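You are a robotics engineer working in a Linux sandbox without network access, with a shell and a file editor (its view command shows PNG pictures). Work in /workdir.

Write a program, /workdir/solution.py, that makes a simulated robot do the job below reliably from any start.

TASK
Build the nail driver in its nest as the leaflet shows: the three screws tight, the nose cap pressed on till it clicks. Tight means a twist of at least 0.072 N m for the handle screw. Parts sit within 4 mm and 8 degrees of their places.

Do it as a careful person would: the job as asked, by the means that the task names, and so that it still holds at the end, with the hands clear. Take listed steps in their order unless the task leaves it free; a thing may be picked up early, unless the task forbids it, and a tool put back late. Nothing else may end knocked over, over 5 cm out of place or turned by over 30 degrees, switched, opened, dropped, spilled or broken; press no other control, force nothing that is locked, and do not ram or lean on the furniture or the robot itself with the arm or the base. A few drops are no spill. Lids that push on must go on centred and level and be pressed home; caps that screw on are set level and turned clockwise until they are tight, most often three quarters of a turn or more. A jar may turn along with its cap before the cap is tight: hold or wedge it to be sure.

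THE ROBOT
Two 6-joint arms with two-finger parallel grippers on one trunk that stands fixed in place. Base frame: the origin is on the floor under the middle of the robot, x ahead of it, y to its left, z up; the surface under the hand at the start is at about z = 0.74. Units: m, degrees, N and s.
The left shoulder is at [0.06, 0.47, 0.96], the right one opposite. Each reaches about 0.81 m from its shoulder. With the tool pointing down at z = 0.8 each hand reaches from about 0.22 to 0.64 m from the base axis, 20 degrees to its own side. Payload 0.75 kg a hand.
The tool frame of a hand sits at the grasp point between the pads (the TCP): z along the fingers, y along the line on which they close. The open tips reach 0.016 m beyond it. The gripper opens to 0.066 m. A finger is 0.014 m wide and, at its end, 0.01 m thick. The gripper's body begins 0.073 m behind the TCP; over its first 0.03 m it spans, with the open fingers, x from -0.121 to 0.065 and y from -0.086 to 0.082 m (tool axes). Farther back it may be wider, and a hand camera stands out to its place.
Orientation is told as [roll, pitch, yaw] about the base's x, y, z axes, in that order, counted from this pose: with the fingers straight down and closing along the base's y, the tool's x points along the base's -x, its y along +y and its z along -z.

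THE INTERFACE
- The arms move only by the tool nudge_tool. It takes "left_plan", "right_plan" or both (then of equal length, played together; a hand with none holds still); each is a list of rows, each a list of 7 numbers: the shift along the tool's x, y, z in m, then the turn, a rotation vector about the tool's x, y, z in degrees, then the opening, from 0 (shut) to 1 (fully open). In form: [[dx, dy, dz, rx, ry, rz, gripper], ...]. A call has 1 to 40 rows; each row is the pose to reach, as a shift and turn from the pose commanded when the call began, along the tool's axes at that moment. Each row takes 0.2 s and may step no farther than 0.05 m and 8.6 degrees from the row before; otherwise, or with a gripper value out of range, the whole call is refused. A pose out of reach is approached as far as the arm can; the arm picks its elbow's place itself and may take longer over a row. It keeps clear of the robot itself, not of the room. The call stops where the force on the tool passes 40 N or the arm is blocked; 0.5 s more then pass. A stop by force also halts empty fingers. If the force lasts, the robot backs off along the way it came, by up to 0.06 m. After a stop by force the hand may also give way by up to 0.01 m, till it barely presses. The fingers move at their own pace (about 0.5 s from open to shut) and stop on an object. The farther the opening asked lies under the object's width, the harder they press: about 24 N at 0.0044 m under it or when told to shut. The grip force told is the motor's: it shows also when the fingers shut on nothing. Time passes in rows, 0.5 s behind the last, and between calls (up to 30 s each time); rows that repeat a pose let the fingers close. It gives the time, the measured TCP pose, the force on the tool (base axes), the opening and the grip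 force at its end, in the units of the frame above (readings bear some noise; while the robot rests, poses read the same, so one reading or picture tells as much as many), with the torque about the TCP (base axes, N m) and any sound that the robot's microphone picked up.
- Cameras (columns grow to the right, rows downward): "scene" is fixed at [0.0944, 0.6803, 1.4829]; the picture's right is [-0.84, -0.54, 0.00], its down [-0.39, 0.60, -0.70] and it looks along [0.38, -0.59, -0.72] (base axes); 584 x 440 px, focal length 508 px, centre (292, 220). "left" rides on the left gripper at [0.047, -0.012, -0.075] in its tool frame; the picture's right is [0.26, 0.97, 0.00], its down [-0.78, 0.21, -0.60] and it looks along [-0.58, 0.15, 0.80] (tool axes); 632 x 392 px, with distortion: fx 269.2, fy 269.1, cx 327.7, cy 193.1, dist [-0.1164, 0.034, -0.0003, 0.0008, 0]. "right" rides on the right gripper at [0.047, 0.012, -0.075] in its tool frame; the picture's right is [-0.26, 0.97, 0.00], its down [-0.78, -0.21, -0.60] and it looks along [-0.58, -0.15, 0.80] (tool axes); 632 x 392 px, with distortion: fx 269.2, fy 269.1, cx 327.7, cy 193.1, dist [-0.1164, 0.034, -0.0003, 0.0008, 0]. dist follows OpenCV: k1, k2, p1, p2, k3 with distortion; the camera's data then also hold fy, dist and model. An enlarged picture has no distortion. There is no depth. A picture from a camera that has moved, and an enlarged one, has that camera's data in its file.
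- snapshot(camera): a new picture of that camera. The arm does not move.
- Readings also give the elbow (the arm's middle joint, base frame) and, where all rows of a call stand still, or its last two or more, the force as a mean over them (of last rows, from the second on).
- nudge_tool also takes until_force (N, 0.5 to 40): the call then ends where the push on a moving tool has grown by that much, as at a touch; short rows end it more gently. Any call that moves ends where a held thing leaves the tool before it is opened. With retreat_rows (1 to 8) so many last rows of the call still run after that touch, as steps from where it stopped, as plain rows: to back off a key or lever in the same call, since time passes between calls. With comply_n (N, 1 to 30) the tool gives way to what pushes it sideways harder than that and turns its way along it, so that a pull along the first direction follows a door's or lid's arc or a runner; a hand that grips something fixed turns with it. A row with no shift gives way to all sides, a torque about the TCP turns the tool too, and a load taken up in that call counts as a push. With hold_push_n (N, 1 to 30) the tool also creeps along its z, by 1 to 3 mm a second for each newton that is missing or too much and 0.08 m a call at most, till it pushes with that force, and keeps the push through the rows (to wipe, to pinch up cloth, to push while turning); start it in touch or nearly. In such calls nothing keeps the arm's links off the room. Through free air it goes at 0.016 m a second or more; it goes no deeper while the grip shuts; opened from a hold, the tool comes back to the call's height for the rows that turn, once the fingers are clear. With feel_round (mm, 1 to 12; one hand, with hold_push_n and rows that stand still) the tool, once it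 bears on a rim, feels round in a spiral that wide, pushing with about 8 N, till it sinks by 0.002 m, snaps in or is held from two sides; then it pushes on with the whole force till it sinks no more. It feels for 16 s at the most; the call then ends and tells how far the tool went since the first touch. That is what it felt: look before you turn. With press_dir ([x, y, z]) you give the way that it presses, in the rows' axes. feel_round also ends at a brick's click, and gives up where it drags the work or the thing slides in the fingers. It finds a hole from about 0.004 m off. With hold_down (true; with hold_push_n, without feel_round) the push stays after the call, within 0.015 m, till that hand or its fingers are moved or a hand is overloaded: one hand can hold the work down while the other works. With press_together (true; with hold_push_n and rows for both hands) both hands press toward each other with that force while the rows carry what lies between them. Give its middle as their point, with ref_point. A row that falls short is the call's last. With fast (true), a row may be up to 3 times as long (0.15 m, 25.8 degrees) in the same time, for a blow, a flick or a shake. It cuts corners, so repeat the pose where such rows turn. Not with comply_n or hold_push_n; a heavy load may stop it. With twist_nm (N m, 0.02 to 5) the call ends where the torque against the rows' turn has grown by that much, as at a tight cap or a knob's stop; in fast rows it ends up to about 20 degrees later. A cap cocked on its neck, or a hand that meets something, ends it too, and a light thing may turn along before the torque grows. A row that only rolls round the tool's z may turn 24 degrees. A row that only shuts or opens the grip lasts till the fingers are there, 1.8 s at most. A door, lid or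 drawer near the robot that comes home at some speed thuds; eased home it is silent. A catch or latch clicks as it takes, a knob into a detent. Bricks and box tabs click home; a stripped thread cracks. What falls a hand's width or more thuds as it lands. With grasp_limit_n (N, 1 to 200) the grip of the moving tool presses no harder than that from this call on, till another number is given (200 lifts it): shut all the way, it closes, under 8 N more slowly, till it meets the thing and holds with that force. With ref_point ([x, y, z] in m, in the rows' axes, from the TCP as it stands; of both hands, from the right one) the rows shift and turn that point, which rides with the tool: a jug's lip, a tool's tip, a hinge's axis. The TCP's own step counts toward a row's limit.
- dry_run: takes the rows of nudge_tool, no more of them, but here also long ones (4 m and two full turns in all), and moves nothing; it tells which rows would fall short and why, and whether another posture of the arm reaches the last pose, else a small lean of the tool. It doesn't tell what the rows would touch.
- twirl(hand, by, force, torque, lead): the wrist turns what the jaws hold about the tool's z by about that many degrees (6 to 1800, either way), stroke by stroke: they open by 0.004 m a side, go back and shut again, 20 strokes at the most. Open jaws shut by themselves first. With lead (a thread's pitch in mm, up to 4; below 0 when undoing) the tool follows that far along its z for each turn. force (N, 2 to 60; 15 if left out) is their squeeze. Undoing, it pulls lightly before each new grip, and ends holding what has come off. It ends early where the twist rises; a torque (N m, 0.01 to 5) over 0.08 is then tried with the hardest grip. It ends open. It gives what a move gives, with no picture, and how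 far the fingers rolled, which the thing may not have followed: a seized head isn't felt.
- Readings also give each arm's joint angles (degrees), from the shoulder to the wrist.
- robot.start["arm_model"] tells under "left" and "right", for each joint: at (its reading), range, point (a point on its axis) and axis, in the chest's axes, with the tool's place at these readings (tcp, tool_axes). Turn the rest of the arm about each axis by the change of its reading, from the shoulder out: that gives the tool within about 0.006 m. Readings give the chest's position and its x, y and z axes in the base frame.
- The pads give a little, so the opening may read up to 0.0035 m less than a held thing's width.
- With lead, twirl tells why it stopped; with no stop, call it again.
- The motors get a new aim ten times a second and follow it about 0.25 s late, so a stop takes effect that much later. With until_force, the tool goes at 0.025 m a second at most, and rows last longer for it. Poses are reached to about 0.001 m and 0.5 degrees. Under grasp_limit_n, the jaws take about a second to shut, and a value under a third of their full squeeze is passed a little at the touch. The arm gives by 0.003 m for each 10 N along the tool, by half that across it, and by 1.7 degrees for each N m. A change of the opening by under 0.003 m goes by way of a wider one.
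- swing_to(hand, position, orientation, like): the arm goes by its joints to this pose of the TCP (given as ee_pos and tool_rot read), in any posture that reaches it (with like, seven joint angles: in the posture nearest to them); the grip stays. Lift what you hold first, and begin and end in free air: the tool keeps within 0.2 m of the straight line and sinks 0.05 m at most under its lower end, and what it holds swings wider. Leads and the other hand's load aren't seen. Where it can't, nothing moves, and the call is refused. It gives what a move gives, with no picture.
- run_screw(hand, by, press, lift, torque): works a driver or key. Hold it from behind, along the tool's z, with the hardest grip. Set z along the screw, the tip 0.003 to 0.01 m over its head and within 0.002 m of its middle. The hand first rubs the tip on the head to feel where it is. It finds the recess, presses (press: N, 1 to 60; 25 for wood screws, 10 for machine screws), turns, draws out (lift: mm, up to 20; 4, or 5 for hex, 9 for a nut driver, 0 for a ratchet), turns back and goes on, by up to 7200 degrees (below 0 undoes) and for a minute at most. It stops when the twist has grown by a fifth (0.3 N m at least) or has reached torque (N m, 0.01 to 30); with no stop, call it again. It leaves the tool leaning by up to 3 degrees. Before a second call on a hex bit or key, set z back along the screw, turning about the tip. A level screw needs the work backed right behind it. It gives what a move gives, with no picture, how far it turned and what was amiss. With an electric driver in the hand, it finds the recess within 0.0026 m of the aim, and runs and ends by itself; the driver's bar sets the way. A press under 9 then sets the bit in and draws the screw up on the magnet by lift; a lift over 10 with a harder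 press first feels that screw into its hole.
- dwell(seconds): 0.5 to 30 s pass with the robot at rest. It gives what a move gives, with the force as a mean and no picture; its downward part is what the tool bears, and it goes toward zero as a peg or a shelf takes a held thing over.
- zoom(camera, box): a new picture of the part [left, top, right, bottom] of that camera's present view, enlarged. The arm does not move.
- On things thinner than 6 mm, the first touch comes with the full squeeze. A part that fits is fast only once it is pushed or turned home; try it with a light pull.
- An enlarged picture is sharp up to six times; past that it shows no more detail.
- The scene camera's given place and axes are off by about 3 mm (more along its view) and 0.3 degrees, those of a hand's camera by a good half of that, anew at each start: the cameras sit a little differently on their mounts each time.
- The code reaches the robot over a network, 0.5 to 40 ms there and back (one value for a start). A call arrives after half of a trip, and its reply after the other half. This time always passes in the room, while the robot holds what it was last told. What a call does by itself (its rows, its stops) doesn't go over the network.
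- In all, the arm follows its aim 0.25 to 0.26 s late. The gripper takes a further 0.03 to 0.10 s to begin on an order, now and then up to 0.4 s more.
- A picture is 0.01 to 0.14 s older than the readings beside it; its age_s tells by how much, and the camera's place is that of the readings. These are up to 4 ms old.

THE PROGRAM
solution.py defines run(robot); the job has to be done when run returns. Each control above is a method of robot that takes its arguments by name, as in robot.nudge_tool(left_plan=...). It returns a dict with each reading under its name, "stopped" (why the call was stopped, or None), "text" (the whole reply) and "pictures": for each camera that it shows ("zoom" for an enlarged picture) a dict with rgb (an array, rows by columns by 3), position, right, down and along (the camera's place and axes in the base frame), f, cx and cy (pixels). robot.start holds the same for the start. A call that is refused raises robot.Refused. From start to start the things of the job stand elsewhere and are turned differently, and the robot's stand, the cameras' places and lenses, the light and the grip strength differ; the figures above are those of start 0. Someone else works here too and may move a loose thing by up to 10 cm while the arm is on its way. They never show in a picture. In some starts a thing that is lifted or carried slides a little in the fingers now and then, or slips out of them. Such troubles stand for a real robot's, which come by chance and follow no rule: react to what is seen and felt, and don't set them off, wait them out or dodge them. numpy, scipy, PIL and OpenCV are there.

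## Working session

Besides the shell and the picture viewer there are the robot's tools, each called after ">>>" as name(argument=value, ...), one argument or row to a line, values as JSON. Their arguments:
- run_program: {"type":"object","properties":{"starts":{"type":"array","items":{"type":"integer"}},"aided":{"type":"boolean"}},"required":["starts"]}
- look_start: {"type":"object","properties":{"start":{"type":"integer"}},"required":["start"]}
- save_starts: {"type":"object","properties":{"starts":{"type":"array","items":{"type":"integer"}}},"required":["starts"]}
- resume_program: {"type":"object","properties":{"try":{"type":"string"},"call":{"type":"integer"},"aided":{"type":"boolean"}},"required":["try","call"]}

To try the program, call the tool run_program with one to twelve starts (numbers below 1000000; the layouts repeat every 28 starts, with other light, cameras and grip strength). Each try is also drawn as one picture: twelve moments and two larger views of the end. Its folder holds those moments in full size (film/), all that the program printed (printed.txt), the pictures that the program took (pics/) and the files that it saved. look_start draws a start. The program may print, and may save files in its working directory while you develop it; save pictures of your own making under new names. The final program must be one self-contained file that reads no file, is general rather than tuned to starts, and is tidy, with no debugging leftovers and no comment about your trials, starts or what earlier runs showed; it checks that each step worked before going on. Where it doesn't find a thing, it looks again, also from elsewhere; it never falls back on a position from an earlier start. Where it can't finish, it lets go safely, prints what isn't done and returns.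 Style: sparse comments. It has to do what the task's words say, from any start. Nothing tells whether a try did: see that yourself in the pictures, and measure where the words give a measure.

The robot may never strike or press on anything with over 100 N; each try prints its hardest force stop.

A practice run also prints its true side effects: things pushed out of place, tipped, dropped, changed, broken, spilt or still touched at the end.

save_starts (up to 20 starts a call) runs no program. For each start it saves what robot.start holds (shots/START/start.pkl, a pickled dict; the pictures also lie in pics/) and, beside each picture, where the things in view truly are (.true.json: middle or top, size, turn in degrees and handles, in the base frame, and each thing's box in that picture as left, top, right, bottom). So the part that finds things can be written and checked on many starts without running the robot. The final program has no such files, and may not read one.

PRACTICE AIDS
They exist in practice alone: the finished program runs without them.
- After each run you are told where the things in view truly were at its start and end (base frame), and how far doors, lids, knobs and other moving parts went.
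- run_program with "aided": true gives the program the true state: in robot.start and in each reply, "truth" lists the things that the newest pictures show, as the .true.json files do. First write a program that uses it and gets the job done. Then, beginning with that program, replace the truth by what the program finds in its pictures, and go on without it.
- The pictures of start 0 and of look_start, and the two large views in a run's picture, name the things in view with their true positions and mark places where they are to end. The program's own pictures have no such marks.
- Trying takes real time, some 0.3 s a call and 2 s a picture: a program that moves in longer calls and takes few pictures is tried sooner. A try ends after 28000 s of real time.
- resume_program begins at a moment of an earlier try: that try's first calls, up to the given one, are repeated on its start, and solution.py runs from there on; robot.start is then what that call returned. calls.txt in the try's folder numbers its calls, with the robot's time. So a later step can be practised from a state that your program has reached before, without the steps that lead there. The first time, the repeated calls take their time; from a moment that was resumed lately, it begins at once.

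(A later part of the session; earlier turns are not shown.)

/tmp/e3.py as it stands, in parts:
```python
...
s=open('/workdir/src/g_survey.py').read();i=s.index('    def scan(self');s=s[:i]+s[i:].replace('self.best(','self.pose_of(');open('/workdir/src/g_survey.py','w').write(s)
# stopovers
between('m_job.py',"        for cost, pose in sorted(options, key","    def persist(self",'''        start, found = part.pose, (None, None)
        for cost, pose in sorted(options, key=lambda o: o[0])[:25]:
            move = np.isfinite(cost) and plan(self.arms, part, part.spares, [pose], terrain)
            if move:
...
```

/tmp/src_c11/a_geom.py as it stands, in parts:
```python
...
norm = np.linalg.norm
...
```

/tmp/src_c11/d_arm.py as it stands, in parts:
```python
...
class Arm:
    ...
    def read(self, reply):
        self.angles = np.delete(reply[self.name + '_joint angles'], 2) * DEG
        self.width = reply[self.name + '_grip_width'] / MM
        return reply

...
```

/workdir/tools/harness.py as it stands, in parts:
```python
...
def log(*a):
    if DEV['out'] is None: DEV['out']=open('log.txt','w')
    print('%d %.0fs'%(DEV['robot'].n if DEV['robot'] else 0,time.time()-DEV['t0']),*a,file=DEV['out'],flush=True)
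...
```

```bash
cd /workdir; python tools/sum.py runs/041_*; cat tools/seg.sh
```

```text
168: aside:screw*2 pegged@185(1 [1,-1,0] t0) tube@213(1 [0,2,0] t90) buffer@260(3 thereNone [1,0,5] t143) !!<run_path>.Failed: the buffer was not found END@492 2003s undone
170: aside:screw pegged@157(1 [-2,2,0] t0) tube@183(1 [0,0,0] t90) buffer@216(3 [-1,0,-1] t90) ram@243(1 [-2,0,0] t90) slide ram@256(0 [5,1,0] t90) ramS@283(1 [2,1,-1] t90) slide ram@298(0 [-2,1,0] t90) buttonS@339(1 [0,0,-1] t90) LOST@342:button F40 button@569(39 notarr thereNone [43,-6,-10] t180) button@845(3 [-1,0,0] t174) drilled@881(3 [1,0,1] t0) screw@924(2 [0,0,4] t0) screw@998(3 [0,-1,4] t0) LOST@1013:screw abort
176: aside:screw*2 pegged@176(1 [4,-2,0] t0) tube@205(1 [-1,1,0] t90) buffer@234(3 [-1,0,0] t90) ram@264(1 [-7,0,0] t90) slide ram@278(0 [4,0,0] t90) slide ram@291(0 [7,0,0] t90) ramS@317(1 [2,1,-1] t90) slide ram@334(0 [1,0,0] t90) buttonS@371(1 [2,1,-1] t90) aside:button button@575(36 notarr thereNone [31,0,-10] t180) button@857(3 [-1,0,0] t180) drilled@893(2 [1,0,1] t0) screw@924(2 [0,0,4] t0) screw@956(2 [0,1,4] t0) screw@987(2 [0,0,4] t0) p P p abort
178: aside:screw*3 pegged@208(2 [1,4,0] t0) tube@238(1 [-1,1,0] t90) buffer@272(3 [-1,0,0] t90) ram@297(1 [-2,1,0] t90) slide ram@311(0 [5,1,0] t90) ramS@338(1 [5,0,0] t90) slide ram@352(0 [-3,1,0] t90) slide ram@370(0 [-1,1,0] t90) buttonS@406(1 [2,1,-1] t90) button@451(4 [-1,1,0] t5) drilled@492(3 [1,0,1] t0) screw@531(2 [1,0,4] t0) screw@568(2 [0,0,4] t0) screw@613(2 [0,0,4] t0) p P p P p P back*2 snap*3 cap@800(1 [1,2,-1] t91) END@801 3385s OK
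179: aside:screw pegged@179(1 [0,-4,0] t0) tube@220(2 [-1,0,0] t90) buffer@258(3 [-1,1,0] t90) ram@284(1 [-7,1,0] t90) slide ram@300(0 [4,1,0] t90) slide ram@312(0 [7,1,0] t90) ramS@335(1 [2,1,0] t90) slide ram@351(0 [0,1,0] t90) buttonS@389(1 [4,0,0] t90) button@422(3 [-1,0,0] t0) aside:drilled half drilled@562(14 [-1,0,1] t0) screw@597(2 [0,0,4] t0) screw@626(2 [0,0,4] t0) screw@658(2 [-1,-1,4] t0) p P p*4 P p P back*2 snap*3 cap@883(1 [1,-2,-1] t91) END@884 3622s OK
183: pegged@131(1 [-6,-4,0] t0) tube@189(1 [-1,0,0] t90) aside:buffer buffer@258(3 [-1,1,-1] t90) ram@285(1 [-3,0,0] t90) slide ram@303(0 [7,1,0] t90) ramS@338(1 [3,1,-1] t90) slide ram@358(0 [0,1,0] t90) buttonS@393(1 [1,1,-1] t90) button@444(6 [-1,0,0] t0) drilled@483(3 [0,0,1] t0) screw@532(2 [0,0,4] t0) screw@562(2 [0,-1,4] t0) aside:screw 0 !!<run_path>.Failed: the screw is out of reach END@563 2338s undone
184: aside:screw pegged@167(1 [7,7,0] t0) tube@197(1 [0,0,0] t90) buffer@264(3 [0,0,-1] t90) ram@304(1 [-1,1,0] t90) slide ram@321(0 [7,0,0] t90) ramS@352(1 [-1,1,0] t90) slide ram@368(0 [-2,0,0] t90) buttonS@401(1 [2,1,-1] t90) button@603(37 notarr thereNone [9,10,-5] t90) !!<run_path>.Failed: the button was not found END@838 3556s undone
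186: pegged@129(1 [0,-6,0] t0) tube@171(1 [0,1,0] t90) buffer@210(3 [0,1,0] t90) ram@241(1 [-3,0,0] t90) slide ram@256(0 [1,0,0] t90) slide ram@281(0 [1,0,0] t90) slide ram@296(0 [1,0,0] t90) slide ram@309(0 [3,0,0] t90) ramS@336(1 [1,1,0] t90) slide ram@350(0 [-2,0,0] t90) buttonS@386(1 [1,0,0] t90) button@570(38 notarr thereNone [25,-14,-10] t180) button@846(3 [0,0,0] t178) aside:drilled half drilled@918(3 [0,0,1] t0) screw@980(4 [0,0,4] t0) abort
187: pegged@126(1 [-4,-3,0] t0) tube@161(1 [-1,1,0] t90) buffer@197(3 [-1,0,0] t90) ram@221(1 [-5,0,0] t90) slide ram@234(0 [5,0,0] t90) ramS@266(1 [1,0,0] t90) slide ram@277(0 [-1,1,0] t90) buttonS@317(1 [3,1,-1] t90) aside:button button@415(9 [-1,0,0] t10) LOST@417:drilled half aside:drilled half drilled@528(8 [0,0,1] t0) screw@569(2 [0,0,4] t0) screw@617(3 [0,1,4] t0) screw@647(2 [0,-1,4] t0) p P p*2 P p P back*2 snap*3 cap@840(1 [0,3,-1] t91) END@841 3608s OK
189: pegged@136(1 [2,-4,0] t0) tube@200(1 [0,1,0] t90) aside:buffer buffer@276(3 [-1,0,0] t90) ram@309(1 [-4,1,0] t90) slide ram@324(0 [6,0,0] t90) aside:ramS ramS@391(2 [1,1,-1] t90) slide ram@405(0 [1,1,0] t90) aside:buttonS LOST@448:buttonS aside:buttonS 0 !!<run_path>.Failed: the button spring is out of reach END@505 2280s undone
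190: aside:screw pegged@175(3 [1,-2,0] t0) tube@209(1 [0,1,0] t90) buffer@245(3 [-1,1,0] t90) ram@274(1 [-6,0,0] t90) slide ram@292(0 [6,1,0] t90) ramS@318(1 [3,1,-1] t90) slide LOST@333:ram ram@336(0 [5,1,0] t90) slide ram@349(0 [0,1,0] t90) buttonS@391(1 [2,0,-1] t90) button@429(3 [0,-1,0] t7) drilled@504(12 [0,0,1] t0) screw@533(2 [1,0,4] t0) screw@570(2 [1,1,4] t0) aside:screw 0 !!<run_path>.Failed: the screw is out of reach END@571 2510s undone
194: aside:screw*2 pegged@360(24 notarr [-2,-1,0] t0) tube@385(1 [-1,1,0] t90) buffer@425(3 [-1,0,0] t90) ram@451(1 [-5,1,0] t90) slide ram@465(0 [6,0,0] t90) ramS@488(1 [2,1,0] t90) slide ram@499(0 [1,1,0] t90) buttonS@541(1 [2,0,-1] t90) aside:button button@616(6 [0,0,0] t5) aside:drilled half drilled@689(2 [0,0,1] t0) screw@720(2 [0,1,4] t0) screw@746(2 [0,0,4] t0) screw@774(2 [0,1,4] t0) p P p*2 P p*2 P p P back*2 snap*3 cap@1011(1 [2,-2,-1] t91) END@1012 4021s OK
#!/bin/sh
# seg.sh RUNDIR FROMCALL TOCALL [width]
awk -v a=$2 -v b=$3 '$1+0>=a && $1+0<=b && $2~/^[0-9]+s$/' $1/log.txt | sed 's/ [0-9]*s / /; s/  */ /g; s/\[ /[/g; s/ \]/]/g; s/stopped in row/row/; s/np.float64//g; s/array//g' | cut -c1-${4:-150}
```

```bash
cd /workdir; tools/seg.sh runs/041_start176 371 480 170 | head -70
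```

```text
371 TRUTH button spring True [0.88 0. 0.] T[2, 1, -1] t90 y0.0
371 CHECKPOINT button cpu 149 {'swing_to': 2, 'nudge_tool': 1070, 'zoom': 254}
371 stopover 1.8 1.3 0.0
371 ASIDE button 0 ('left', ([-11.07, 70.9 , 1.]))
374 sight button 0.76 [-0.33 -0.45 -0.11 0.02 0.02 -0.34]
380 pick miss [0.54 0.15 0.7] width 22.3
382 lifted [0.82] [0.05 -0.18 -0.32 -0. -0.07 0.15]
384 set down [0.88] [-0.73 -0.02 1.57 -0.03 -0.61 -0.32]
386 set down [0.39 -0.02 -0.22]
388 TRUTH [([0.482, 0.126, 0.764], 2, 132.0)]
388 FIND button [482.77 131.4 747.]
394 inspect button [482.77 131.4 755.] 2 0.75 (([482.34, 130.32, 747.]), ([0., 0., 1.]))
394 PLAN button ('left', 0.0, 6, 0.0, ([0., 0., -1.]), ([0., 0., -1.]))
397 sight button 0.65 [-0.3 -0.08 -0.34 0.01 0.01 0.11]
402 pick miss [0.18 -0.22 0.79] width 18.5
404 lifted [0.92] [-1.02 -0.11 1.96 0.03 2.42 -0.78]
408 over right [0.82 0.6] [1.01 -0.29 -2.07 0.31 0.84 -0.48]
411 align [-0.76 -0.57 0.24] [0.67 0.45] [0.27 -0.14 -0.26 -0.18 0.71 -0.35]
414 align [0.36 1.5 0.19] [0.83 0.49] [-0.37 0.09 0.42 -0.37 -0.52 0.3]
419 align [0.15 0.06 0.83] [0.81 0.44] [-0.4 0.11 0.83 0.07 0.04 -0.04]
422 step 1.5 [-1.44 -0.37 -1.45] high 1.4 1.5 [0.8 0.58] [0.39 -0.13 -0.81 0.11 -0.48 -0.04] T[8, 0, 10] t3 y-91.0
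425 step 1.5 [-1.94 -0.68 -1.82] high 1.5 2.1 [0.8 0.51] [0.22 -0.15 -0.44 0.42 0.4 -0.1] T[1, 1, 10] t3 y-91.0
428 step 1.5 [-2.45 -0.62 -6.67] high 6.5 6.8 [0.8 0.55] [-0.02 0.07 0.13 0.08 0.01 -0.24] T[2, 1, 7] t3 y-91.0
431 step 2.5 [-2.34 -0.12 -6.53] high 6.4 6.7 [0.55 0.49] [0.07 0.31 -0.46 0.04 -0.9 0.72] T[2, 1, 7] t5 y-92.0
434 step 3.5 [-1.56 -0.87 -6.36] high 5.6 7.2 [0.81 0.55] [-0.69 -0.27 0.08 0.09 -3.84 -0.02] T[2, 2, 7] t7 y-91.0
437 step None [-2.06 -0.33 -6.35] high 6.2 6.6 [0.84 0.54] [0.01 -0.04 -0.11 -0.06 -1.12 0.16] T[2, 0, 7] t4 y-91.0
442 align [0.98 0.02 0.49] [0.87 0.43] [-0.34 0.39 1.48 -0.5 -7.04 0.63]
445 align [-0.43 0.07 -0.97] [0.82 0.38] [-0.04 -0.05 0.11 -0.18 0.03 0.02]
448 step 1.5 [0.06 -0.1 0.42] high -0.5 -0.3 [0.81 0.37] [0.04 0.06 -0.06 -0.12 -0.09 0.05] T[7, 0, 9] t3 y-90.0
451 step 1.5 [-0.46 -0.1 -0.44] high 0.4 0.5 [0.83 0.4] [0.01 -0.02 -0.03 -0.01 -0.02 -0.06] T[0, 0, 10] t4 y-90.0
454 step 1.5 [-1.46 -1.42 -6.15] high 6.0 6.3 [0.81 0.37] [-0.04 -0.04 0.06 -0. -0.21 -0.06] T[1, 2, 8] t4 y-90.0
457 step 2.5 [-3.07 -2.71 -6.38] high 6.1 6.7 [0.84 0.33] [-0.06 -0. -0.28 0.12 -1.55 0.05] T[3, 3, 7] t2 y-90.0
460 step 3.5 [-1.61 -1.31 -6.76] high 6.5 7.1 [0.85 0.41] [-0.03 -0.06 -0.35 0.09 -1.62 0.11] T[1, 2, 7] t2 y-90.0
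463 step None [-2.14 -2.61 -6.35] high 6.1 6.7 [0.86 0.42] [-0.05 -0.02 -0.23 0.22 -1.16 -0.08] T[2, 3, 7] t2 y-90.0
467 align [0.48 0.41 -0.84] [0.86 0.37] [0.01 0.02 -0. 0.01 0.1 0.1]
470 step 1.5 [-0.37 0.87 0.79] high -0.9 -0.6 [0.85 0.4] [-0.02 -0.01 0.04 0.17 0.01 -0.04] T[8, 0, 9] t2 y-90.0
473 step 1.5 [-0.81 -0.59 -0.18] high 0.1 0.3 [0.87 0.37] [0.02 -0.02 -0.07 0.03 -0.12 0.06] T[1, 1, 10] t3 y-90.0
476 step 1.5 [-2.13 -1.01 -6.81] high 6.4 7.1 [0.86 0.35] [0.03 -0.02 -0.07 0.07 0. 0.07] T[2, 1, 7] t3 y-90.0
479 step 2.5 [-3.34 -1.36 -6.39] high 6.2 6.5 [0.86 0.37] [-0.06 0.01 0.04 0.21 -0.17 -0.08] T[3, 2, 7] t3 y-90.0
```

```bash
cd /workdir; for s in 170 184 186; do echo == $s; grep -n 'PLAN button (' runs/041_start$s/log.txt | cut -c1-200; a=$(grep -m1 'TRUTH button spring' runs/041_start$s/log.txt | cut -d' ' -f1); tools/seg.sh runs/041_start$s $a $((a+62)) 150 | grep -v pose_of | head -24; done
```

```text
== 170
113:339 1323s PLAN button ('left', 0.21, 6, 0.0, array([ 0.17,  0.  , -0.98]), array([ 0.17,  0.  , -0.98]))
119:364 1418s PLAN button ('left', 2.95, 6, 0.0, array([-0.09,  0.  , -1.  ]), array([-0.09,  0.  , -1.  ]))
203:802 3583s PLAN button ('right', 1.48, 3, 0.0, array([-0.09,  0.  , -1.  ]), array([-0.09,  0.  , -1.  ]))
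339 TRUTH button spring True [0.52 0. 0.] T[0, 0, -1] t90 y0.0
339 CHECKPOINT button cpu 120 {'swing_to': 2, 'nudge_tool': 876, 'zoom': 247}
339 PLAN button ('left', 0.21, 6, 0.0, ([0.17, 0. , -0.98]), ([0.17, 0. , -0.98]))
342 sight button 0.00 [0.02 -0.03 -0. 0. -0. -5.01]
342 LOST button Lost [([0.559, 0.194, 0.747], 0, 110.0)]
342 FIND button [546.47 253.68 747.]
348 inspect button [546.47 253.68 755.] 3 0.00 (([547.27, 271.95, 747.]), ([0., 0., 1.]))
364 inspect button [560. 192. 747.] 2 0.70 (([558.27, 191.31, 747.]), ([0., 0., 1.]))
364 PLAN button ('left', 2.95, 6, 0.0, ([-0.09, 0. , -1.]), ([-0.09, 0. , -1.]))
367 sight button 0.64 [0.23 0.63 -0.18 0. -0.07 0.09]
371 pick miss [0.61 -0.05 -0.03] width 18.3
373 lifted [0.72] [-1.73 0.01 0.77 -0.5 -3.05 0.]
377 over right [0.73 0.5] [0.18 -0.06 -0.74 0.06 4.21 -0.11]
380 align [1. 0.6 1.06] [0.71 0.55] [0.54 -0.23 -1.2 0.25 -3.21 0.53]
382 STOP row 4 (left hand): the force on the tool passed its limit at 40 N (the readings are from after the stop); the commanded pose is now the measu
388 align [-0.16 0.06 -1.18] [0.72 0.38] [0.53 0.01 0.43 0.02 2.98 0.03]
391 step 1.5 [0.4 0.41 -0.11] high -0.6 0.8 [0.73 0.41] [-0.12 0.01 -0.03 0.38 2.92 0.04] T[6, 0, 8] t1 y-90.0
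394 step 1.5 [-0.86 0.17 0.2] high -1.2 0.8 [0.62 0.51] [-0.38 0.07 0.32 -0.32 -4.83 -0.45] T[0, 1, 9] t4 y-90.0
397 step 1.5 [-2.04 -0.83 -7.13] high 6.5 7.6 [0.75 0.62] [-0.06 -0.16 -0.16 1.53 -0.66 0.39] T[1, 2, 7] t0 y-90.0
400 step 2.5 [-3.21 -1.45 -6.85] high 6.7 7.1 [0.7 0.68] [0.23 -0. -0.18 0.21 1.55 0.06] T[3, 2, 7] t2 y-89.0
== 184
113:401 1598s PLAN button ('left', 1.32, 6, 0.0, array([ 0.34,  0.  , -0.94]), array([ 0.34,  0.  , -0.94]))
401 TRUTH button spring True [2.76 -0. 0.] T[2, 1, -1] t90 y0.0
401 CHECKPOINT button cpu 134 {'swing_to': 2, 'nudge_tool': 1100, 'zoom': 250}
401 PLAN button ('left', 1.32, 6, 0.0, ([0.34, 0. , -0.94]), ([0.34, 0. , -0.94]))
405 sight button 0.63 [-0.19 -1.65 -0.08 0.02 0.04 -0.8]
413 pick miss [0.92 -0.55 2.05] width 18.6
415 lifted [0.79] [-4.59 -0.43 -1.81 0.88 -2.47 -0.87]
420 over right [0.83 0.58] [0.15 0.12 -0.16 -0.65 1.34 -0.25]
425 align [0.54 -0.47 1.22] [0.92 0.56] [-0.07 0.03 0.09 -0.3 -0.07 0.24]
428 step 1.5 [3.39 -0.14 0.89] high -1.2 -0.6 [0.81 0.5] [0.03 0.08 -0.04 -0.05 -0.26 0.04] T[2, 0, 8] t1 y-90.0
431 step 1.5 [1.27 -1.69 -2.24] high 2.2 2.3 [0.89 0.5] [-0.15 0.05 0.23 -0.06 0.11 -0.39] T[-3, 1, 11] t2 y-90.0
434 step 1.5 [-0.83 -0.8 -6.84] high 6.7 7.0 [0.91 0.49] [0.18 -0.13 -0.34 -0.04 -0.09 0.14] T[0, 1, 7] t2 y-90.0
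437 step 2.5 [-1.32 -3.24 -7.67] high 6.8 8.3 [0.85 0.61] [0.21 -0.08 -0.38 0.05 0.49 0.46] T[0, 4, 7] t2 y-91.0
440 step 3.5 [-2.17 -3.43 -6.58] high 6.4 6.8 [0.85 0.53] [-0.2 0.09 0.19 -0.36 -1.21 -0.68] T[1, 4, 7] t1 y-90.0
443 step None [-1.26 -2.68 -6.83] high 6.7 6.9 [0.9 0.58] [0.12 0.04 -0.36 -0.62 -0.16 -0.15] T[0, 3, 7] t1 y-91.0
451 align [0.68 0.57 0.22] [0.83 0.64] [-0.39 0.06 0.54 0.08 -0.51 0.77]
454 step 1.5 [1.32 -1.4 -0.18] high 0.0 0.3 [0.91 0.6] [-0.05 0.01 -0.17 0.21 0.36 0.08] T[5, 2, 9] t1 y-90.0
457 step 1.5 [2.2 -1.61 -2.82] high 1.9 3.7 [0.93 0.62] [-0.46 0.11 0.7 0.16 -3.87 -0.07] T[-2, 2, 13] t0 y-90.0
460 step 2.5 [1.63 -1.99 0.49] high -0.8 -0.2 [0.87 0.56] [-0.03 0.07 0.15 -0.33 1.12 -0.31] T[-1, 2, 10] t4 y-90.0
463 step 1.5 [1. -2.34 -6.72] high 6.4 7.0 [0.91 0.62] [0.63 -0.19 -0.96 -0.08 2.08 -0.04] T[-2, 3, 7] t3 y-90.0
== 186
132:386 1482s PLAN button ('left', 0.0, 6, 0.0, array([ 0.,  0., -1.]), array([ 0.,  0., -1.]))
211:805 3484s PLAN button ('left', 0.0, 6, 0.0, array([ 0.,  0., -1.]), array([ 0.,  0., -1.]))
386 TRUTH button spring True [0.54 0. 0.] T[1, 0, 0] t90 y0.0
386 CHECKPOINT button cpu 139 {'swing_to': 3, 'nudge_tool': 982, 'zoom': 247}
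386 PLAN button ('left', 0.0, 6, 0.0, ([0., 0., -1.]), ([0., 0., -1.]))
389 sight button 0.72 [0.42 0.23 -0.13 -0. 0.05 0.72]
395 pick miss [0.79 -0.3 1.15] width 18.7
397 lifted [0.93] [-1.35 0.07 3.37 -0.19 2.96 0.11]
401 over right [0.87 0.56] [0.8 -0.39 0.18 0.71 4.15 -0.39]
406 align [0.71 -0.07 1.85] [0.83 0.57] [-0.02 -0.1 0.04 -0.41 -0.09 -0.3]
410 align [-0.13 1.04 -0.41] [0.87 0.48] [-0.21 0.11 0.5 0.41 -0.47 0.07]
413 align [0.77 0.46 1.74] [0.83 0.49] [-0.06 0.01 0.08 0.16 -0.15 0.27]
417 align [-0.24 -0.51 -0.45] [0.84 0.49] [-0.02 0.02 0.04 0.26 0. 0.18]
420 step 1.5 [-0.29 -0.34 -0.34] high 0.2 0.5 [0.83 0.47] [-0.08 -0.06 0.08 0.25 0.59 0.57] T[8, 1, 10] t3 y-90.0
423 step 1.5 [-0.29 0.66 0.38] high -0.5 -0.2 [0.83 0.45] [-0.23 0.19 0.55 -0.15 -0.57 -0.38] T[1, 0, 10] t4 y-89.0
426 step 1.5 [-2.38 -0.55 -6.08] high 5.5 6.7 [0.88 0.48] [0.62 -0.43 -1.78 -0.32 -2.37 -0.95] T[2, 1, 6] t6 y-90.0
429 step 2.5 [-2.07 -0.57 -5.09] high 4.4 5.8 [0.85 0.37] [-0.84 0.31 0.9 -0.25 -3.94 0.13] T[2, 1, 6] t8 y-91.0
432 step 3.5 [-1.48 -0.66 -4.06] high 3.3 4.8 [0.87 0.31] [-0.75 0.23 0.88 -0.27 -4.11 0.03] T[3, 1, 6] t8 y-90.0
435 step None [-2.81 -0.31 -4.35] high 4.2 4.6 [0.92 0.28] [-0.05 0.1 0.08 -0.2 -1.33 -0.05] T[4, 1, 7] t5 y-90.0
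439 align [0.22 0.14 0.42] [0.91 0.26] [-0.08 0.03 0.14 -0.07 -0. -0.05]
442 step 1.5 [0.21 -0.6 -0.84] high 0.7 1.0 [0.88 0.26] [-0.03 -0. 0.06 -0.14 -0.02 -0.04] T[8, 1, 13] t4 y-90.0
445 step 1.5 [-0.56 -1.42 -0.45] high 0.2 0.7 [0.91 0.34] [0.01 0.01 -0.02 -0.11 -0.02 -0.05] T[2, 2, 11] t4 y-91.0
448 step 1.5 [0.37 -0.45 -4.02] high 3.9 4.1 [0.88 0.31] [-0.01 0.03 0.02 0.01 -0.01 0.02] T[1, 1, 7] t5 y-91.0
```

```bash
cd /workdir; tools/seg.sh runs/041_start176 570 860 130 | grep -v pose_of | cut -c1-120 | head -48; echo; tools/seg.sh runs/041_start168 213 330 200 | grep -v pose_of | head -30
```

```text
572 check button 6 [0.43 0.41] [0.28 0.28 0.25 0.28 0.29 0.18 0.32 0.14 0.11 0.07] [-0. -0. 6.] T[31, 0, -10] t180 y147.
575 check button 4 [0.45 0.37] [0.31 0.31 0.28 0.23 0.31 0.18 0.28 0.11 0.1 0.06] [-0. 0. 6.] T[31, 0, -10] t180 y147.0
575 TRUTH button None [-0. 0. 0.] T[31, 0, -10] t180 y147.0
575 FIND button [373.1 77.03 763.]
583 inspect button [373.1 77.03 755.] 2 0.20 (([369.85, 66.22, 752.1]), ([0., 0., 1.]))
600 inspect button [436. -54. 752.1] 0 0.00 False
606 inspect button [386. -68. 752.1] 0 0.00 False
613 inspect button [382. 66. 752.1] 3 0.42 (([367.88, 48.28, 752.1]), ([0., 0., 1.]))
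619 inspect button [438. 124. 752.1] 0 0.00 False
625 inspect button [350. 118. 752.1] 2 0.25 (([343.16, 124.42, 752.1]), ([0., 0., 1.]))
631 inspect button [442. 66. 752.1] 0 0.00 False
638 inspect button [442. 26. 752.1] 0 0.00 False
688 inspect button [434. -54. 752.1] 0 0.00 False
695 inspect button [438. 124. 752.1] 0 0.00 False
702 inspect button [386. -68. 752.1] 0 0.00 False
711 inspect button [382. 66. 752.1] 3 0.42 (([376.16, 49.79, 752.1]), ([0., 0., 1.]))
717 inspect button [442. 66. 752.1] 0 0.00 False
723 inspect button [442. 24. 752.1] 0 0.00 False
730 inspect button [374. 120. 752.1] 1 0.29 (([376.86, 122.76, 752.1]), ([0., 0., 1.]))
781 inspect button [434. -54. 752.1] 2 0.22 (([440.2 , -71.17, 752.1]), ([0., 0., 1.]))
789 inspect button [438. 124. 752.1] 0 0.00 False
797 inspect button [386. -68. 752.1] 0 0.00 False
804 inspect button [442. 66. 752.1] 0 0.00 False
811 inspect button [382. 66. 752.1] 3 0.58 (([372.47, 45.7 , 752.1]), ([0., 0., 1.]))
817 inspect button [442. 24. 752.1] 0 0.00 False
823 inspect button [374. 120. 752.1] 0 0.00 False
823 PLAN button ('left', 0.0, 6, 0.0, ([0., 0., -1.]), ([0., 0., -1.]))
825 sight button 0.66 [-0.77 -0.45 0.08 0.01 -0.04 -0.45]
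828 pick miss [-0.09 -0.05 -0.31] width 18.5
830 lifted [0.72] [0.3 -0.03 -0.64 -0.4 -2.43 -1.18]
834 over right [0.7 0.47] [-0.01 -0.31 -0.75 1.32 2.16 0.5]
837 align [0.83 0.25 0.8] [0.76 0.43] [0.06 0.08 0.54 -0.11 -1.94 -0.09]
842 align [0.26 0.03 -0.07] [0.78 0.44] [0.29 -0.03 -0.16 -0.12 1.14 0.02]
845 step 1.5 [1.34 1.95 0.09] high -0.3 0.1 [0.75 0.5] [-0.13 0.02 -0.28 -0.53 -1.15 0.02] T[6, -1, 9] t179 y-90.0
848 step 1.5 [-1.58 -1.14 0.01] high -0.2 0.1 [0.74 0.36] [-0.15 0.06 0.48 -0.18 0.08 -0.21] T[1, 2, 9] t178 y-90.0
851 step 1.5 [1.42 0.69 -1.49] high 1.1 1.9 [0.65 0.43] [0.5 -0.1 -0.59 -0.06 1.83 -0.1] T[-1, 0, 2] t178 y-90.0
851 arrived True 0.0
856 check button 0 [0.48 0.75] [0.62 0.62 0.53 0.4 0.34 0.27 0.44 0.37 0.16 0.16] [-0.87 -0.07 -0.62] T[-1, 0, 0] t180 y
857 TRUTH button True [-0.87 0. 0.] T[-1, 0, 0] t180 y-90.0
857 CHECKPOINT drilled_half cpu 479 {'swing_to': 2, 'nudge_tool': 2447, 'zoom': 688}
857 PLAN drilled half ('left', 0.0, 6, 0.0, ([0., 0., -1.]), ([0., 0., -1.]))
859 sight drilled half 0.91 [-0.06 0.25 -0.17 -0.02 -0.06 -0.1]

213 TRUTH tube True [0.04 0. 0.] T[0, 2, 0] t90 y-178.0
213 CHECKPOINT buffer cpu 77 {'swing_to': 2, 'nudge_tool': 554, 'zoom': 137}
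213 PLAN buffer ('right', 2.92, 6, 5.8, ([-0.5 , -0.09, -0.86]), ([-0.49, -0.17, -0.85]))
215 sight buffer 1.00 [0.58 -0.12 -0.02 0.08 -0.12 -0.3]
220 pick miss [-0.32 0.08 0.58] width 20.6
222 lifted [0.8] [0.12 0.05 -0.46 0.09 3.52 0.4]
226 over left [0.9 0.87] [0.09 0.04 -0.68 -0.33 -5.49 0.16]
232 align [-1.51 0.26 2.08] [0.92 0.94] [0.04 0.03 -0.14 0.03 -1.02 0.1]
236 align [-0.21 -0.33 -0.5] [0.89 0.79] [-0.02 0.01 -0.02 -0.02 -0.8 0.01]
239 step None [1.11 -0.12 -1.17] high 1.0 1.3 [0.94 0.59] [0. -0.06 0.16 -0.16 1.25 -0.09] T[0, 2, 9] t86 y-22.0
242 step None [0.05 -0.97 -2.91] high 2.7 3.1 [0.91 0.54] [0.01 0.08 -0.18 -0.06 -1.05 -0.11] T[-2, 1, 11] t87 y-16.0
245 step None [2.7 -2.13 -4.05] high 3.9 4.2 [0.9 0.7] [-0.01 0. 0.04 -0.16 -0.42 -0.22] T[-4, 2, 12] t87 y-19.0
245 arrived True 7.5
250 check buffer 5 [0.74 0.37] [0.35 0.36 0.43 0.4 0.44 0.45 0.35 0.45 0.38 0.34] [-0.4 0.2 6.98] T[1, 0, 5] t143 y76.0
254 check buffer 1 [0.32] [0.29 0.32 0.28 0.24 0.25 0.22 0.29 0.26 0.23 0.24] [-0. 0. 0.] T[1, 0, 5] t143 y76.0
257 check buffer 1 [0.32 0.43] [0.37 0.37 0.3 0.27 0.27 0.26 0.37 0.25 0.29 0.22] [-0. 0. 0.] T[1, 0, 5] t143 y76.0
260 check buffer 0 [0.44 0.46] [0.45 0.45 0.35 0.33 0.29 0.33 0.34 0.25 0.38 0.21] [0.47 0.41 0.37] T[1, 0, 5] t143 y76.0
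260 TRUTH buffer None [-0.4 0.2 6.98] T[1, 0, 5] t143 y76.0
260 FIND buffer [412.21 91.27 769.98]
267 inspect buffer [412.21 91.27 755.] 4 0.31 (([428.73, 106.85, 774.]), ([0., 0., 1.]))
283 inspect buffer [384. 114. 756.1] 3 0.43 (([387.6 , 126.67, 756.1]), ([0., 0., 1.]))
289 inspect buffer [424. 122. 756.1] 4 0.50 (([434.75, 126.72, 756.1]), ([0., 0., 1.]))
295 inspect buffer [386. 14. 756.1] 0 0.00 False
302 inspect buffer [338. 114. 756.1] 4 0.34 (([344.54, 125.66, 756.1]), ([0., 0., 1.]))
309 inspect buffer [428. -62. 756.1] 3 0.37 (([438.96, -72.71, 756.1]), ([0., 0., 1.]))
316 inspect buffer [438. 100. 756.1] 3 0.41 (([438.22, 106.61, 756.1]), ([0., 0., 1.]))
```

```bash
cd /workdir; echo 170; tools/seg.sh runs/041_start170 998 1050 170 | grep -v pose_of | head -20; echo 190;  tools/seg.sh runs/041_start190 0 175 170 | grep -v 'pose_of\|fingers' | head -40; tools/seg.sh runs/041_start190 570 572 170 | head; echo 189; tools/seg.sh runs/041_start189 405 505 170 | grep -v 'pose_of\|FINAL' | head -40
```

```text
170
998 TRUTH screw True [-0. 0. 3.02] T[0, -1, 4] t0 y167.0
998 CHECKPOINT screw2 cpu 490 {'swing_to': 4, 'nudge_tool': 2517, 'zoom': 798}
998 PLAN screw ('right', 4.87, 6, 4.0, ([0.65, 0. , -0.76]), ([-0.71, 0. , -0.71]))
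1000 sight screw 0.51 [-0.3 0.13 -2.07 -2.74 0.02 0.22]
1011 pick miss [-1.44 1.99 -3.2] width 0.0
1013 LOST screw Lost [([0.318, -0.011, 0.774], 0, 167.0), ([0.384, -0.118, 0.774], 0, 9.0), ([0.325, -0.141, 0.749], 84, -43.0)]
1013 FIND screw [322.25 -142.8 748.64]
1020 inspect screw [322.25 -142.8 755.] 3 0.21 (([301.9 , -166.76, 748.64]), ([-1. , 0. , 0.1]))
1036 inspect screw [344. -34. 748.64] 2 0.55 (([346.06, -27.92, 748.64]), ([-1. , 0. , 0.1]))
1042 inspect screw [422. -154. 759.55] 2 0.31 (([445.75, -171.86, 759.55]), ([0., 0., 1.]))
1049 inspect screw [436. -182. 748.64] 5 0.46 (([436.52, -191.4 , 748.64]), ([-1. , 0. , 0.1]))
1050 ABORT
190
81 inspect button [312. -116. 747.] 3 0.72 (([314.56, -118.9 , 747.]), ([0., 0., 1.]))
87 inspect screw [264. -172. 754.45] 2 0.79 (([264.67, -172.56, 754.45]), ([0., 0., 1.]))
93 inspect screw [264. -84. 754.45] 3 0.80 (([264.59, -84.18, 754.45]), ([0., 0., 1.]))
99 inspect screw [362. 8. 759.55] 4 0.81 (([361.36, 7. , 759.55]), ([0., 0., 1.]))
99 FOUND []
99 CHECKPOINT looked cpu 66 {'swing_to': 2, 'nudge_tool': 269, 'zoom': 75}
99 stopover 0.2 0.0 0.0
99 ASIDE screw 0 ('left', ([84.99, -68.82, 14.45]))
103 sight screw 0.62 [1.39 0.74 0.1 -0.05 0.01 -0.3]
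107 pick miss [0.02 -0.58 0.69] width 7.8
113 set down [0.77 0.64] [0.86 -0.05 -1.2 -0.18 -6.46 0.04]
116 set down [-0.98 1.01 -0.72]
120 TRUTH [([0.263, -0.084, 0.754], 0, -80.0), ([0.264, -0.173, 0.754], 0, 42.0), ([0.336, 0.037, 0.749], 84, -109.0)]
120 FIND screw [346.19 28.91 760.45]
127 inspect screw [346.19 28.91 755.] 4 0.63 (([337.65, 37.62, 748.64]), ([-1. , 0. , 0.1]))
127 CHECKPOINT pegged_half cpu 72 {'swing_to': 2, 'nudge_tool': 358, 'zoom': 86}
127 PLAN pegged half ('left', 0.0, 6, 0.0, ([0., 0., -1.]), ([0., 0., -1.]))
129 sight pegged half 0.84 [-0.45 -0.01 0.05 0. -0.02 -0.01]
135 pick miss [-0.76 0.73 0.53] width 39.6
137 lifted [0.93] [-0.27 0.07 -0.12 -0.11 0.11 -0.19]
141 over right [0.92 0.96] [0.07 0.02 -0.04 0.02 -0.03 -0.01]
144 align [1.05 -0.09 1.3] [0.9 0.93] [-0.05 -0.01 0.06 -0.13 -0.01 -0.03]
148 align [-0.73 0.67 -1.] [0.91 0.95] [0.03 -0.02 0.03 0.3 -0.02 0.07]
153 align [0.59 0.64 0.72] [0.9 0.92] [-0.02 0.03 -0.04 -0.33 0.05 -0.07]
156 align [-1.33 -0. -0.66] [0.91 0.95] [-0.01 -0.03 0.11 0.13 -0.12 0.02]
160 align [1.13 0.26 0.67] [0.9 0.91] [0.02 0.04 -0.13 -0.16 0.1 -0.03]
163 step 1.5 [-0.76 -0.58 -8.19] high 8.0 8.6 [0.89 0.93] [0.03 -0.01 -0.06 0.01 0.47 0.05] T[1, -2, 8] t0 y-90.0
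166 step 2.5 [0.01 -0.29 -2.] high 1.8 2.4 [0.86 0.92] [0.01 0.02 -0.05 -0.09 0.15 0.] T[0, -2, 2] t0 y-90.0
169 step 3.5 [-0.38 -0.48 -0.1] high -0.1 0.4 [0.87 0.93] [0.03 0.02 -0.06 -0.03 0.33 0.] T[1, -2, 0] t0 y-90.0
169 arrived True 0.0
174 check pegged half 0 [0.96 0.88] [0.92] [0.38 0.43 -0.23] T[1, -2, 0] t0 y-90.0
175 TRUTH pegged half True [0.38 0.43 0.] T[1, -2, 0] t0 y-90.0
175 CHECKPOINT tube cpu 83 {'swing_to': 2, 'nudge_tool': 462, 'zoom': 128}
175 PLAN tube ('right', 0.94, 6, 0.0, ([0.23, 0.42, -0.88]), ([0.26, 0. , -0.97]))
570 TRUTH screw True [-0. -0. 5.03] T[1, 1, 4] t0 y78.0
570 CHECKPOINT screw2 cpu 210 {'swing_to': 2, 'nudge_tool': 1655, 'zoom': 433}
570 ASIDE screw 0 None
570 PLAN screw None
570 Traceback (most recent call last):
571 UNDONE ['the screw is not in its place', 'the cap is not in its place', 'a screw is not tight', 'a screw is not tight', 'a screw is not tight', 'the cap has not click
571 CHECKPOINT end cpu 231 {'swing_to': 2, 'nudge_tool': 1680, 'zoom': 433}
571 FINAL pegged half T[0, 0, 0] t0 y-90.0
571 FINAL tube T[0, 1, 0] t90 y-179.0
571 FINAL buffer T[1, 1, -1] t90 y0.0
189
405 check ram 0 [0.78] [0.78] [-0.26 -0.04 -0.22] T[1, 1, 0] t90 y180.0
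405 TRUTH ram True [-0.26 0. 0.] T[1, 1, 0] t90 y180.0
405 CHECKPOINT button_spring cpu 153 {'swing_to': 3, 'nudge_tool': 1189, 'zoom': 254}
405 stopover 1.2 0.1 2.2
405 ASIDE button spring 0 ('right', ([238.48, -86.64, -1.5]))
408 sight button spring 0.47 [-3.82 -1.2 3.7 -0.05 0.42 -0.45]
421 pick miss [-1.13 -0.88 0.72] width 7.8
423 lifted [0.82] [-0.79 0.09 -0.98 0.03 -0.53 -0.11]
425 set down [0.79] [-0.67 -0.13 -0.08 -0.09 -0.11 -0.12]
428 set down [-0.29 -0.56 -0.68]
430 TRUTH [([0.373, -0.077, 0.761], 88, 117.0)]
430 FIND button spring [379.03 -72.02 744.5]
436 inspect button spring [379.03 -72.02 755.] 3 0.64 (([378.37, -72.53, 744.5]), ([0., 0., 1.]))
436 PLAN button spring ('left', 1.64, 6, 2.0, ([0.17, 0.26, -0.95]), ([0.17, 0. , -0.98]))
439 sight button spring 0.73 [-1.35 -0.41 0.15 0.01 -0.02 1.31]
446 pick miss [-0.11 0.63 1.03] width 0.1
448 LOST button spring Lost [([0.375, -0.073, 0.744], 90, 107.0)]
448 FIND button spring [378.37 -72.53 744.5]
455 inspect button spring [378.37 -72.53 755.] 3 0.27 (([395.46, -97.36, 744.5]), ([0., 0., 1.]))
472 inspect button spring [452. -14. 749.6] 0 0.00 False
478 inspect button spring [484. -8. 749.6] 3 0.16 (([503.3 , -21.77, 749.6]), ([0., 0., 1.]))
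485 inspect button spring [500. 152. 749.6] 3 0.27 (([496.76, 143.59, 749.6]), ([0., 0., 1.]))
491 inspect button spring [496. 176. 749.6] 3 0.21 (([497.24, 157.92, 749.6]), ([0., 0., 1.]))
497 inspect button spring [366. 118. 749.6] 3 0.11 (([348.94, 132.76, 749.6]), ([0., 0., 1.]))
504 inspect button spring [390. -102. 744.5] 3 0.65 (([390.72, -103.55, 744.5]), ([0., 0., 1.]))
504 ASIDE button spring 0 None
504 PLAN button spring None
504 Traceback (most recent call last):
505 UNDONE ['the button spring is not in its place', 'the button is not in its place', 'the drilled half is not in its place', 'the screw is not in its place', 'the screw
505 CHECKPOINT end cpu 275 {'swing_to': 3, 'nudge_tool': 1549, 'zoom': 307}
```

```bash
cd /workdir; cat > /tmp/g2.py <<'EOF'
import glob,re,ast,numpy as np
for d in sorted(glob.glob('/workdir/runs/03[89]_*')+glob.glob('/workdir/runs/041_*')):
    L=open(d+'/log.txt').read().split('\n')
    for i,l in enumerate(L):
        if 'ASIDE screw' in l and 'None' not in l:
            blk=[]
            for m in L[i+1:i+12]:
                blk.append(m)
                if ' FIND ' in m: break
            t=[m for m in blk if 'TRUTH' in m]
            if not t: print(d[-12:],'??',[b[:60] for b in blk][-2:]);continue
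            f=np.array([float(x) for x in re.findall(r'-?\d+\.?\d*',blk[-1].split('screw')[1])][:3])/1000
            T=ast.literal_eval(t[0].split('TRUTH ')[1]);b=min(T,key=lambda s:np.linalg.norm(np.array(s[0])-f)) if T else None
            sq=lambda s:re.sub(r'\s+',' ',s).replace('[ ','[')
            print(d[-12:],l.split("('")[1][0],'tilt',b and b[1],'d%.0f'%(np.linalg.norm((np.array(b[0])-f)[:2])*1000) if b else '', '|',*[sq(m.split('miss')[1]) for m in blk if 'pick miss' in m],*[sq(m.split('down')[1]) for m in blk if 'set down' in m])
EOF
python /tmp/g2.py; for s in 178 187 194 190; do grep -h -A12 'PLAN screw' runs/041_start$s/log.txt | grep ' over \|PLAN screw' | sed 's/  */ /g; s/array//g' | cut -c1-130; done
```

```text
038_start118 r tilt 0 d1 |  [-0.03 0.79 -0.58] width 7.9  [0.89 0.96] [-0.22 0.06 -1.42 -0.37 -0.17 -0.09]  [-0.18 0.86 -0.33]
038_start118 l tilt 0 d0 |  [0.1 0.61 -1.63] width 7.7  [0.84 0.88] [-0.42 0.22 -0.72 -1.43 0.37 -0.04]  [-0.27 1.96 -0.44]
038_start118 l tilt 0 d3 |  [-0.13 0.12 -0.08] width 7.6  [0.84 0.73] [0.36 0.37 -0.26 -0.55 -3.56 -0.09]  [-0.47 -0.38 0.42]
038_start120 r tilt 0 d6 |  [0.02 0.49 -0.51] width 7.7  [0.87 0.91] [-0.06 0.05 -1.13 -0.13 -0.29 -0.02]  [-0.37 -1.28 -1.02]
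038_start120 r tilt 0 d5 |  [0.04 0.32 -1.28] width 7.8  [0.78 0.84] [-0.43 -0.24 -0.44 0.55 0.4 0. ]  [0.38 0.49 1.26]
038_start126 r tilt 0 d2 |  [-0.92 -0.41 -0.8 ] width 7.9  [0.87 0.93] [-1.05 0.16 0.48 0.18 -0.34 0.12]  [-0.38 0.03 -1.03]
038_start126 r tilt 0 d1 |  [0.74 -0.02 -0.64] width 7.8  [0.78 0.91] [-0.28 0.03 -1.75 0.2 -0.78 -0. ]  [-0.85 -0.91 -0.44]
038_start129 r tilt 0 d4 |  [-0.65 -0.16 -1.03] width 7.8  [0.96 0.89] [0.55 0. -0.5 1.01 0.4 0.07]  [-0.43 -0.13 -0.17]
038_start129 r tilt 84 d8 |  [-0.6 -0.49 -0.46] width 8.0  [0.76 0.7 ] [-1.77 0.1 -1.48 0.72 -7.38 0.01]  [-0.98 -0.91 -0.79]
038_start129 l tilt 0 d5 |  [0.31 -0.28 1.22] width 7.7  [0.85 0.86] [0.24 0.16 -0.62 0.4 -2.36 0. ]  [0.13 -0.32 0.65]
038_start132 r tilt 0 d5 |  [0.39 1.07 -0.17] width 7.6  [0.68 0.8 ] [-1.19 1.04 2.34 -1.09 -1.19 -0.08]  [-0.09 1.69 1.65]
038_start134 l tilt 0 d1 |  [0.37 0.17 -0.04] width 8.1  [0.95 0.97] [-0.1 -0.12 -1.32 0.56 -1.9 0.05]  [-0.55 1.41 -0.34]
038_start135 r tilt 0 d4 |  [0.38 0.97 0.42] width 7.8  [0.85 0.75] [-1.7 0.1 -0.95 -1.08 -3.36 -0.03]  [-1.12 -1.38 -0.5 ]
038_start136 r tilt 0 d2 |  [0.12 0.6 -1.66] width 7.8  [0.78 0.69] [-0.11 0.1 0.09 -0.86 -1.23 -0.02]  [-0.52 -0.54 0.78]
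038_start137 l tilt 0 d4 |  [0.61 -0.36 -0.5 ] width 7.9  [0.85 0.83] [-0.31 0.02 -1.12 0.59 -2.55 0.04]  [-0.47 0.46 0.42]
039_start140 l tilt 0 d2 |  [0.99 0.5 0.2 ] width 7.8  [0.67 0.86] [-1.44 -0.94 0.9 1.04 -1.25 -0.01]  [0.18 0.32 0.99]
039_start140 l tilt 2 d1 |  [-0.07 -0.41 -0.13] width 8.0  [0.83 0.87] [-1.76 -0.16 -0.06 1.21 -2.57 0.02]  [-0.34 -0.5 -0.57]
039_start142 r tilt 0 d4 |  [-0.69 -0.73 -0.04] width 8.0  [0.86 0.86] [-0.86 -0.06 -1.24 0.14 0.9 -0. ]  [-0.89 -0.82 -0.03]
039_start147 r tilt 0 d6 |  [0.51 0.21 -1.47] width 8.0  [0.8 0.81] [0.64 0.18 0.01 -0.96 -0.59 0.01]  [0.11 -0.3 1.48]
039_start150 r tilt 0 d4 |  [-0.52 -0.53 0.53] width 8.0  [0.95 0.93] [0.79 0.02 -1.37 0.19 0.08 0.15]  [-0.26 -0.23 0.14]
039_start150 l tilt 0 d3 |  [-0.22 -0.17 -0.16] width 7.7  [0.81 0.82] [0.14 -0.36 -0.51 0.39 -0.97 -0.08]  [0.69 -1.94 1.5 ]
039_start150 r tilt 0 d4 |  [-0.48 0.29 -0.66] width 8.0  [0.77 0.85] [0.26 -0.24 -0.61 1.11 -0.59 -0.18]  [0.35 -0.27 0.61]
039_start151 r tilt 84 d9 |  [0.34 -0.01 0.04] width 7.9  [0.69 0.72] [-2.01 0.75 1.16 -1.23 -8.5 0.02]  [-0.13 -0.64 0.39]
039_start153 l tilt 84 d8 |  [0.72 -0.67 0.23] width 7.8  [0.85 0.81] [-0.29 -0.11 -0.96 0.6 -8.62 0.16]  [0.03 -0.64 -1.42]
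039_start156 l tilt 0 d11 |  [0.31 0.73 -0.67] width 8.0  [0.83 0.84] [-0.34 -0.01 -0.68 -0.12 -0.26 -0.18]  [-1.57 0.64 0.36]
039_start162 l tilt 1 d1 |  [0.57 -0.48 -1.03] width 7.8  [0.9 0.86] [0.49 -0.01 -1.14 0.39 -2.7 0.02]  [0.75 0.97 -0.11]
039_start166 r tilt 0 d1 |  [0.76 0.87 0.01] width 7.6  [0.77 0.96] [-0.34 -0.01 -0.41 -0.58 -0.76 -0.18]  [-0.42 0.58 0.67]
039_start166 r tilt 0 d3 |  [0.27 0.05 0.78] width 8.1  [0.81 0.9 ] [-0.59 -0.02 -0.97 0.23 -0.38 -0.28]  [0.16 0.24 0.32]
041_start168 l tilt 0 d2 |  [0.49 0.68 0.24] width 7.6  [0.88 0.83] [-0.21 0.13 -0.32 -1.48 0.09 0.19]  [-1.15 0.45 -0.03]
041_start168 l tilt 0 d1 |  [-0.9 0.68 -0.27] width 7.8  [0.88 1. ] [0.75 -0.05 -1.68 -0.36 -0.15 0. ]  [-1.84 1.33 -0.86]
041_start170 r tilt 84 d9 |  [0.24 -0.11 -0.58] width 7.7  [0.76 0.8 ] [-0.56 -0.1 -1.99 1.04 -8.69 0.09]  [-0.66 -1.58 -0.03]
041_start176 r tilt 0 d5 |  [-0.46 -0.32 -1.01] width 7.7  [0.9 0.9] [-0.51 -0.02 -1.02 0.52 -0.5 -0.11]  [-0.78 -1.24 -0.88]
041_start176 r tilt 0 d4 |  [0.57 0.69 0.55] width 8.0  [0.76 0.9 ] [0.21 -0.02 -1.21 -0.54 -1.62 -0.1 ]  [-1.91 -1.2 -0.29]
041_start178 r tilt 0 d4 |  [0.24 0.86 -0.28] width 7.9  [0.62 0.62] [0.61 0.41 0.61 -0.47 2.26 -0.03]  [0.51 0.18 0.2 ]
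041_start178 r tilt 0 d3 |  [0.54 -0.61 -0.44] width 7.9  [0.94 0.89] [-0.2 0.06 -1.54 -0.36 -0.64 0.04]  [-0.66 0.09 -0.68]
041_start178 l tilt 0 d3 |  [0.11 0.94 0.2 ] width 7.6  [0.93 0.72] [-0.43 0.14 -0.81 -1.73 0.4 0.34]  [-0.53 0.18 0.34]
041_start179 r tilt 0 d4 |  [0.31 0.26 -1.58] width 8.1  [0.59 0.91] [-1.24 1.48 -0.01 -1.42 0.14 -0.19]  [-0.49 -1.24 0.6 ]
041_start184 l tilt 0 d13 |  [0.29 -0.51 -0.19] width 7.9  [0.87 0.54] [-0.62 -0.16 -1.5 0.38 -5.95 0.02]  [-0.3 1.43 -0.86]
041_start190 l tilt 84 d13 |  [0.02 -0.58 0.69] width 7.8  [0.77 0.64] [0.86 -0.05 -1.2 -0.18 -6.46 0.04]  [-0.98 1.01 -0.72]
041_start194 r tilt 0 d2 |  [0.22 0.73 0.17] width 7.9  [0.76 0.89] [0.52 0.27 0.42 -0.4 -0.81 0.1 ]  [-0.19 -0.34 1.46]
041_start194 r tilt 0 d3 |  [-0.18 -0.14 0.02] width 8.1  [0.76 0.87] [-0.23 0.18 -0.48 -0.57 -0.36 0.22]  [0.92 0.42 0.57]
492 1994s PLAN screw ('right', 0.5, 6, 4.0, ([ 0., 0., -1.]), ([ 0., 0., -1.]))
506 2050s over left [0.79 0.83] [-0.27 -0.15 -0.49 0.89 -0.38 -0.04]
531 2147s PLAN screw ('right', 0.54, 6, 4.0, ([-0.09, 0. , -1. ]), ([-0.09, 0. , -1. ]))
541 2188s over left [0.61 0.88] [ 0.13 0.13 -0.82 -1.08 -0.39 -0.04]
568 2291s PLAN screw ('left', 0.5, 6, 4.0, ([ 0., 0., -1.]), ([ 0., 0., -1.]))
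586 2358s over right [0.85 0.62] [-0.24 -0.08 0.14 0.89 0.42 0.01]
528 2300s PLAN screw ('right', 0.66, 6, 4.0, ([-0.17, 0. , -0.98]), ([-0.17, 0. , -0.98]))
544 2360s over left [0.84 0.7 ] [ 1. 0.11 -1.07 -0.71 -0.75 0.09]
569 2485s PLAN screw ('right', 0.5, 6, 4.0, ([ 0., 0., -1.]), ([ 0., 0., -1.]))
579 2529s over left [0.83 0.82] [-1.49 -0.07 -0.19 -0.23 -7.71 -0.05]
617 2717s PLAN screw ('right', 0.5, 6, 4.0, ([ 0., 0., -1.]), ([ 0., 0., -1.]))
628 2768s over left [0.77 0.81] [ 0.7 0.91 -1.34 -2.04 -1.49 0.08]
689 2901s PLAN screw ('right', 0.5, 6, 4.0, ([ 0., 0., -1.]), ([ 0., 0., -1.]))
702 2952s over left [0.87 0.85] [-1.17 0.01 1.23 -0.34 -0.04 -0.12]
720 3030s PLAN screw ('right', 0.5, 6, 4.0, ([ 0., 0., -1.]), ([ 0., 0., -1.]))
731 3158s over left [0.78 0.92] [-0.26 -0.35 -0.48 1. 1.28 -0.16]
746 3233s PLAN screw ('right', 0.66, 6, 4.0, ([-0.17, 0. , -0.98]), ([-0.17, 0. , -0.98]))
756 3261s over left [0.76 0.56] [ 1.61 -0.05 -2.39 1.09 -0.09 -0.21]
504 2155s PLAN screw ('right', 0.5, 6, 4.0, ([ 0., 0., -1.]), ([ 0., 0., -1.]))
516 2220s over left [0.9 0.78] [-0.23 -0.1 -0.36 0.7 -0.36 -0.01]
533 2295s PLAN screw ('left', 0.68, 6, 4.0, ([-0.17, 0. , -0.98]), ([-0.17, 0. , -0.98]))
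551 2375s over right [0.89 0.91] [-1.37 0.08 1.84 0.54 0.32 -0.03]
570 2485s PLAN screw None
```

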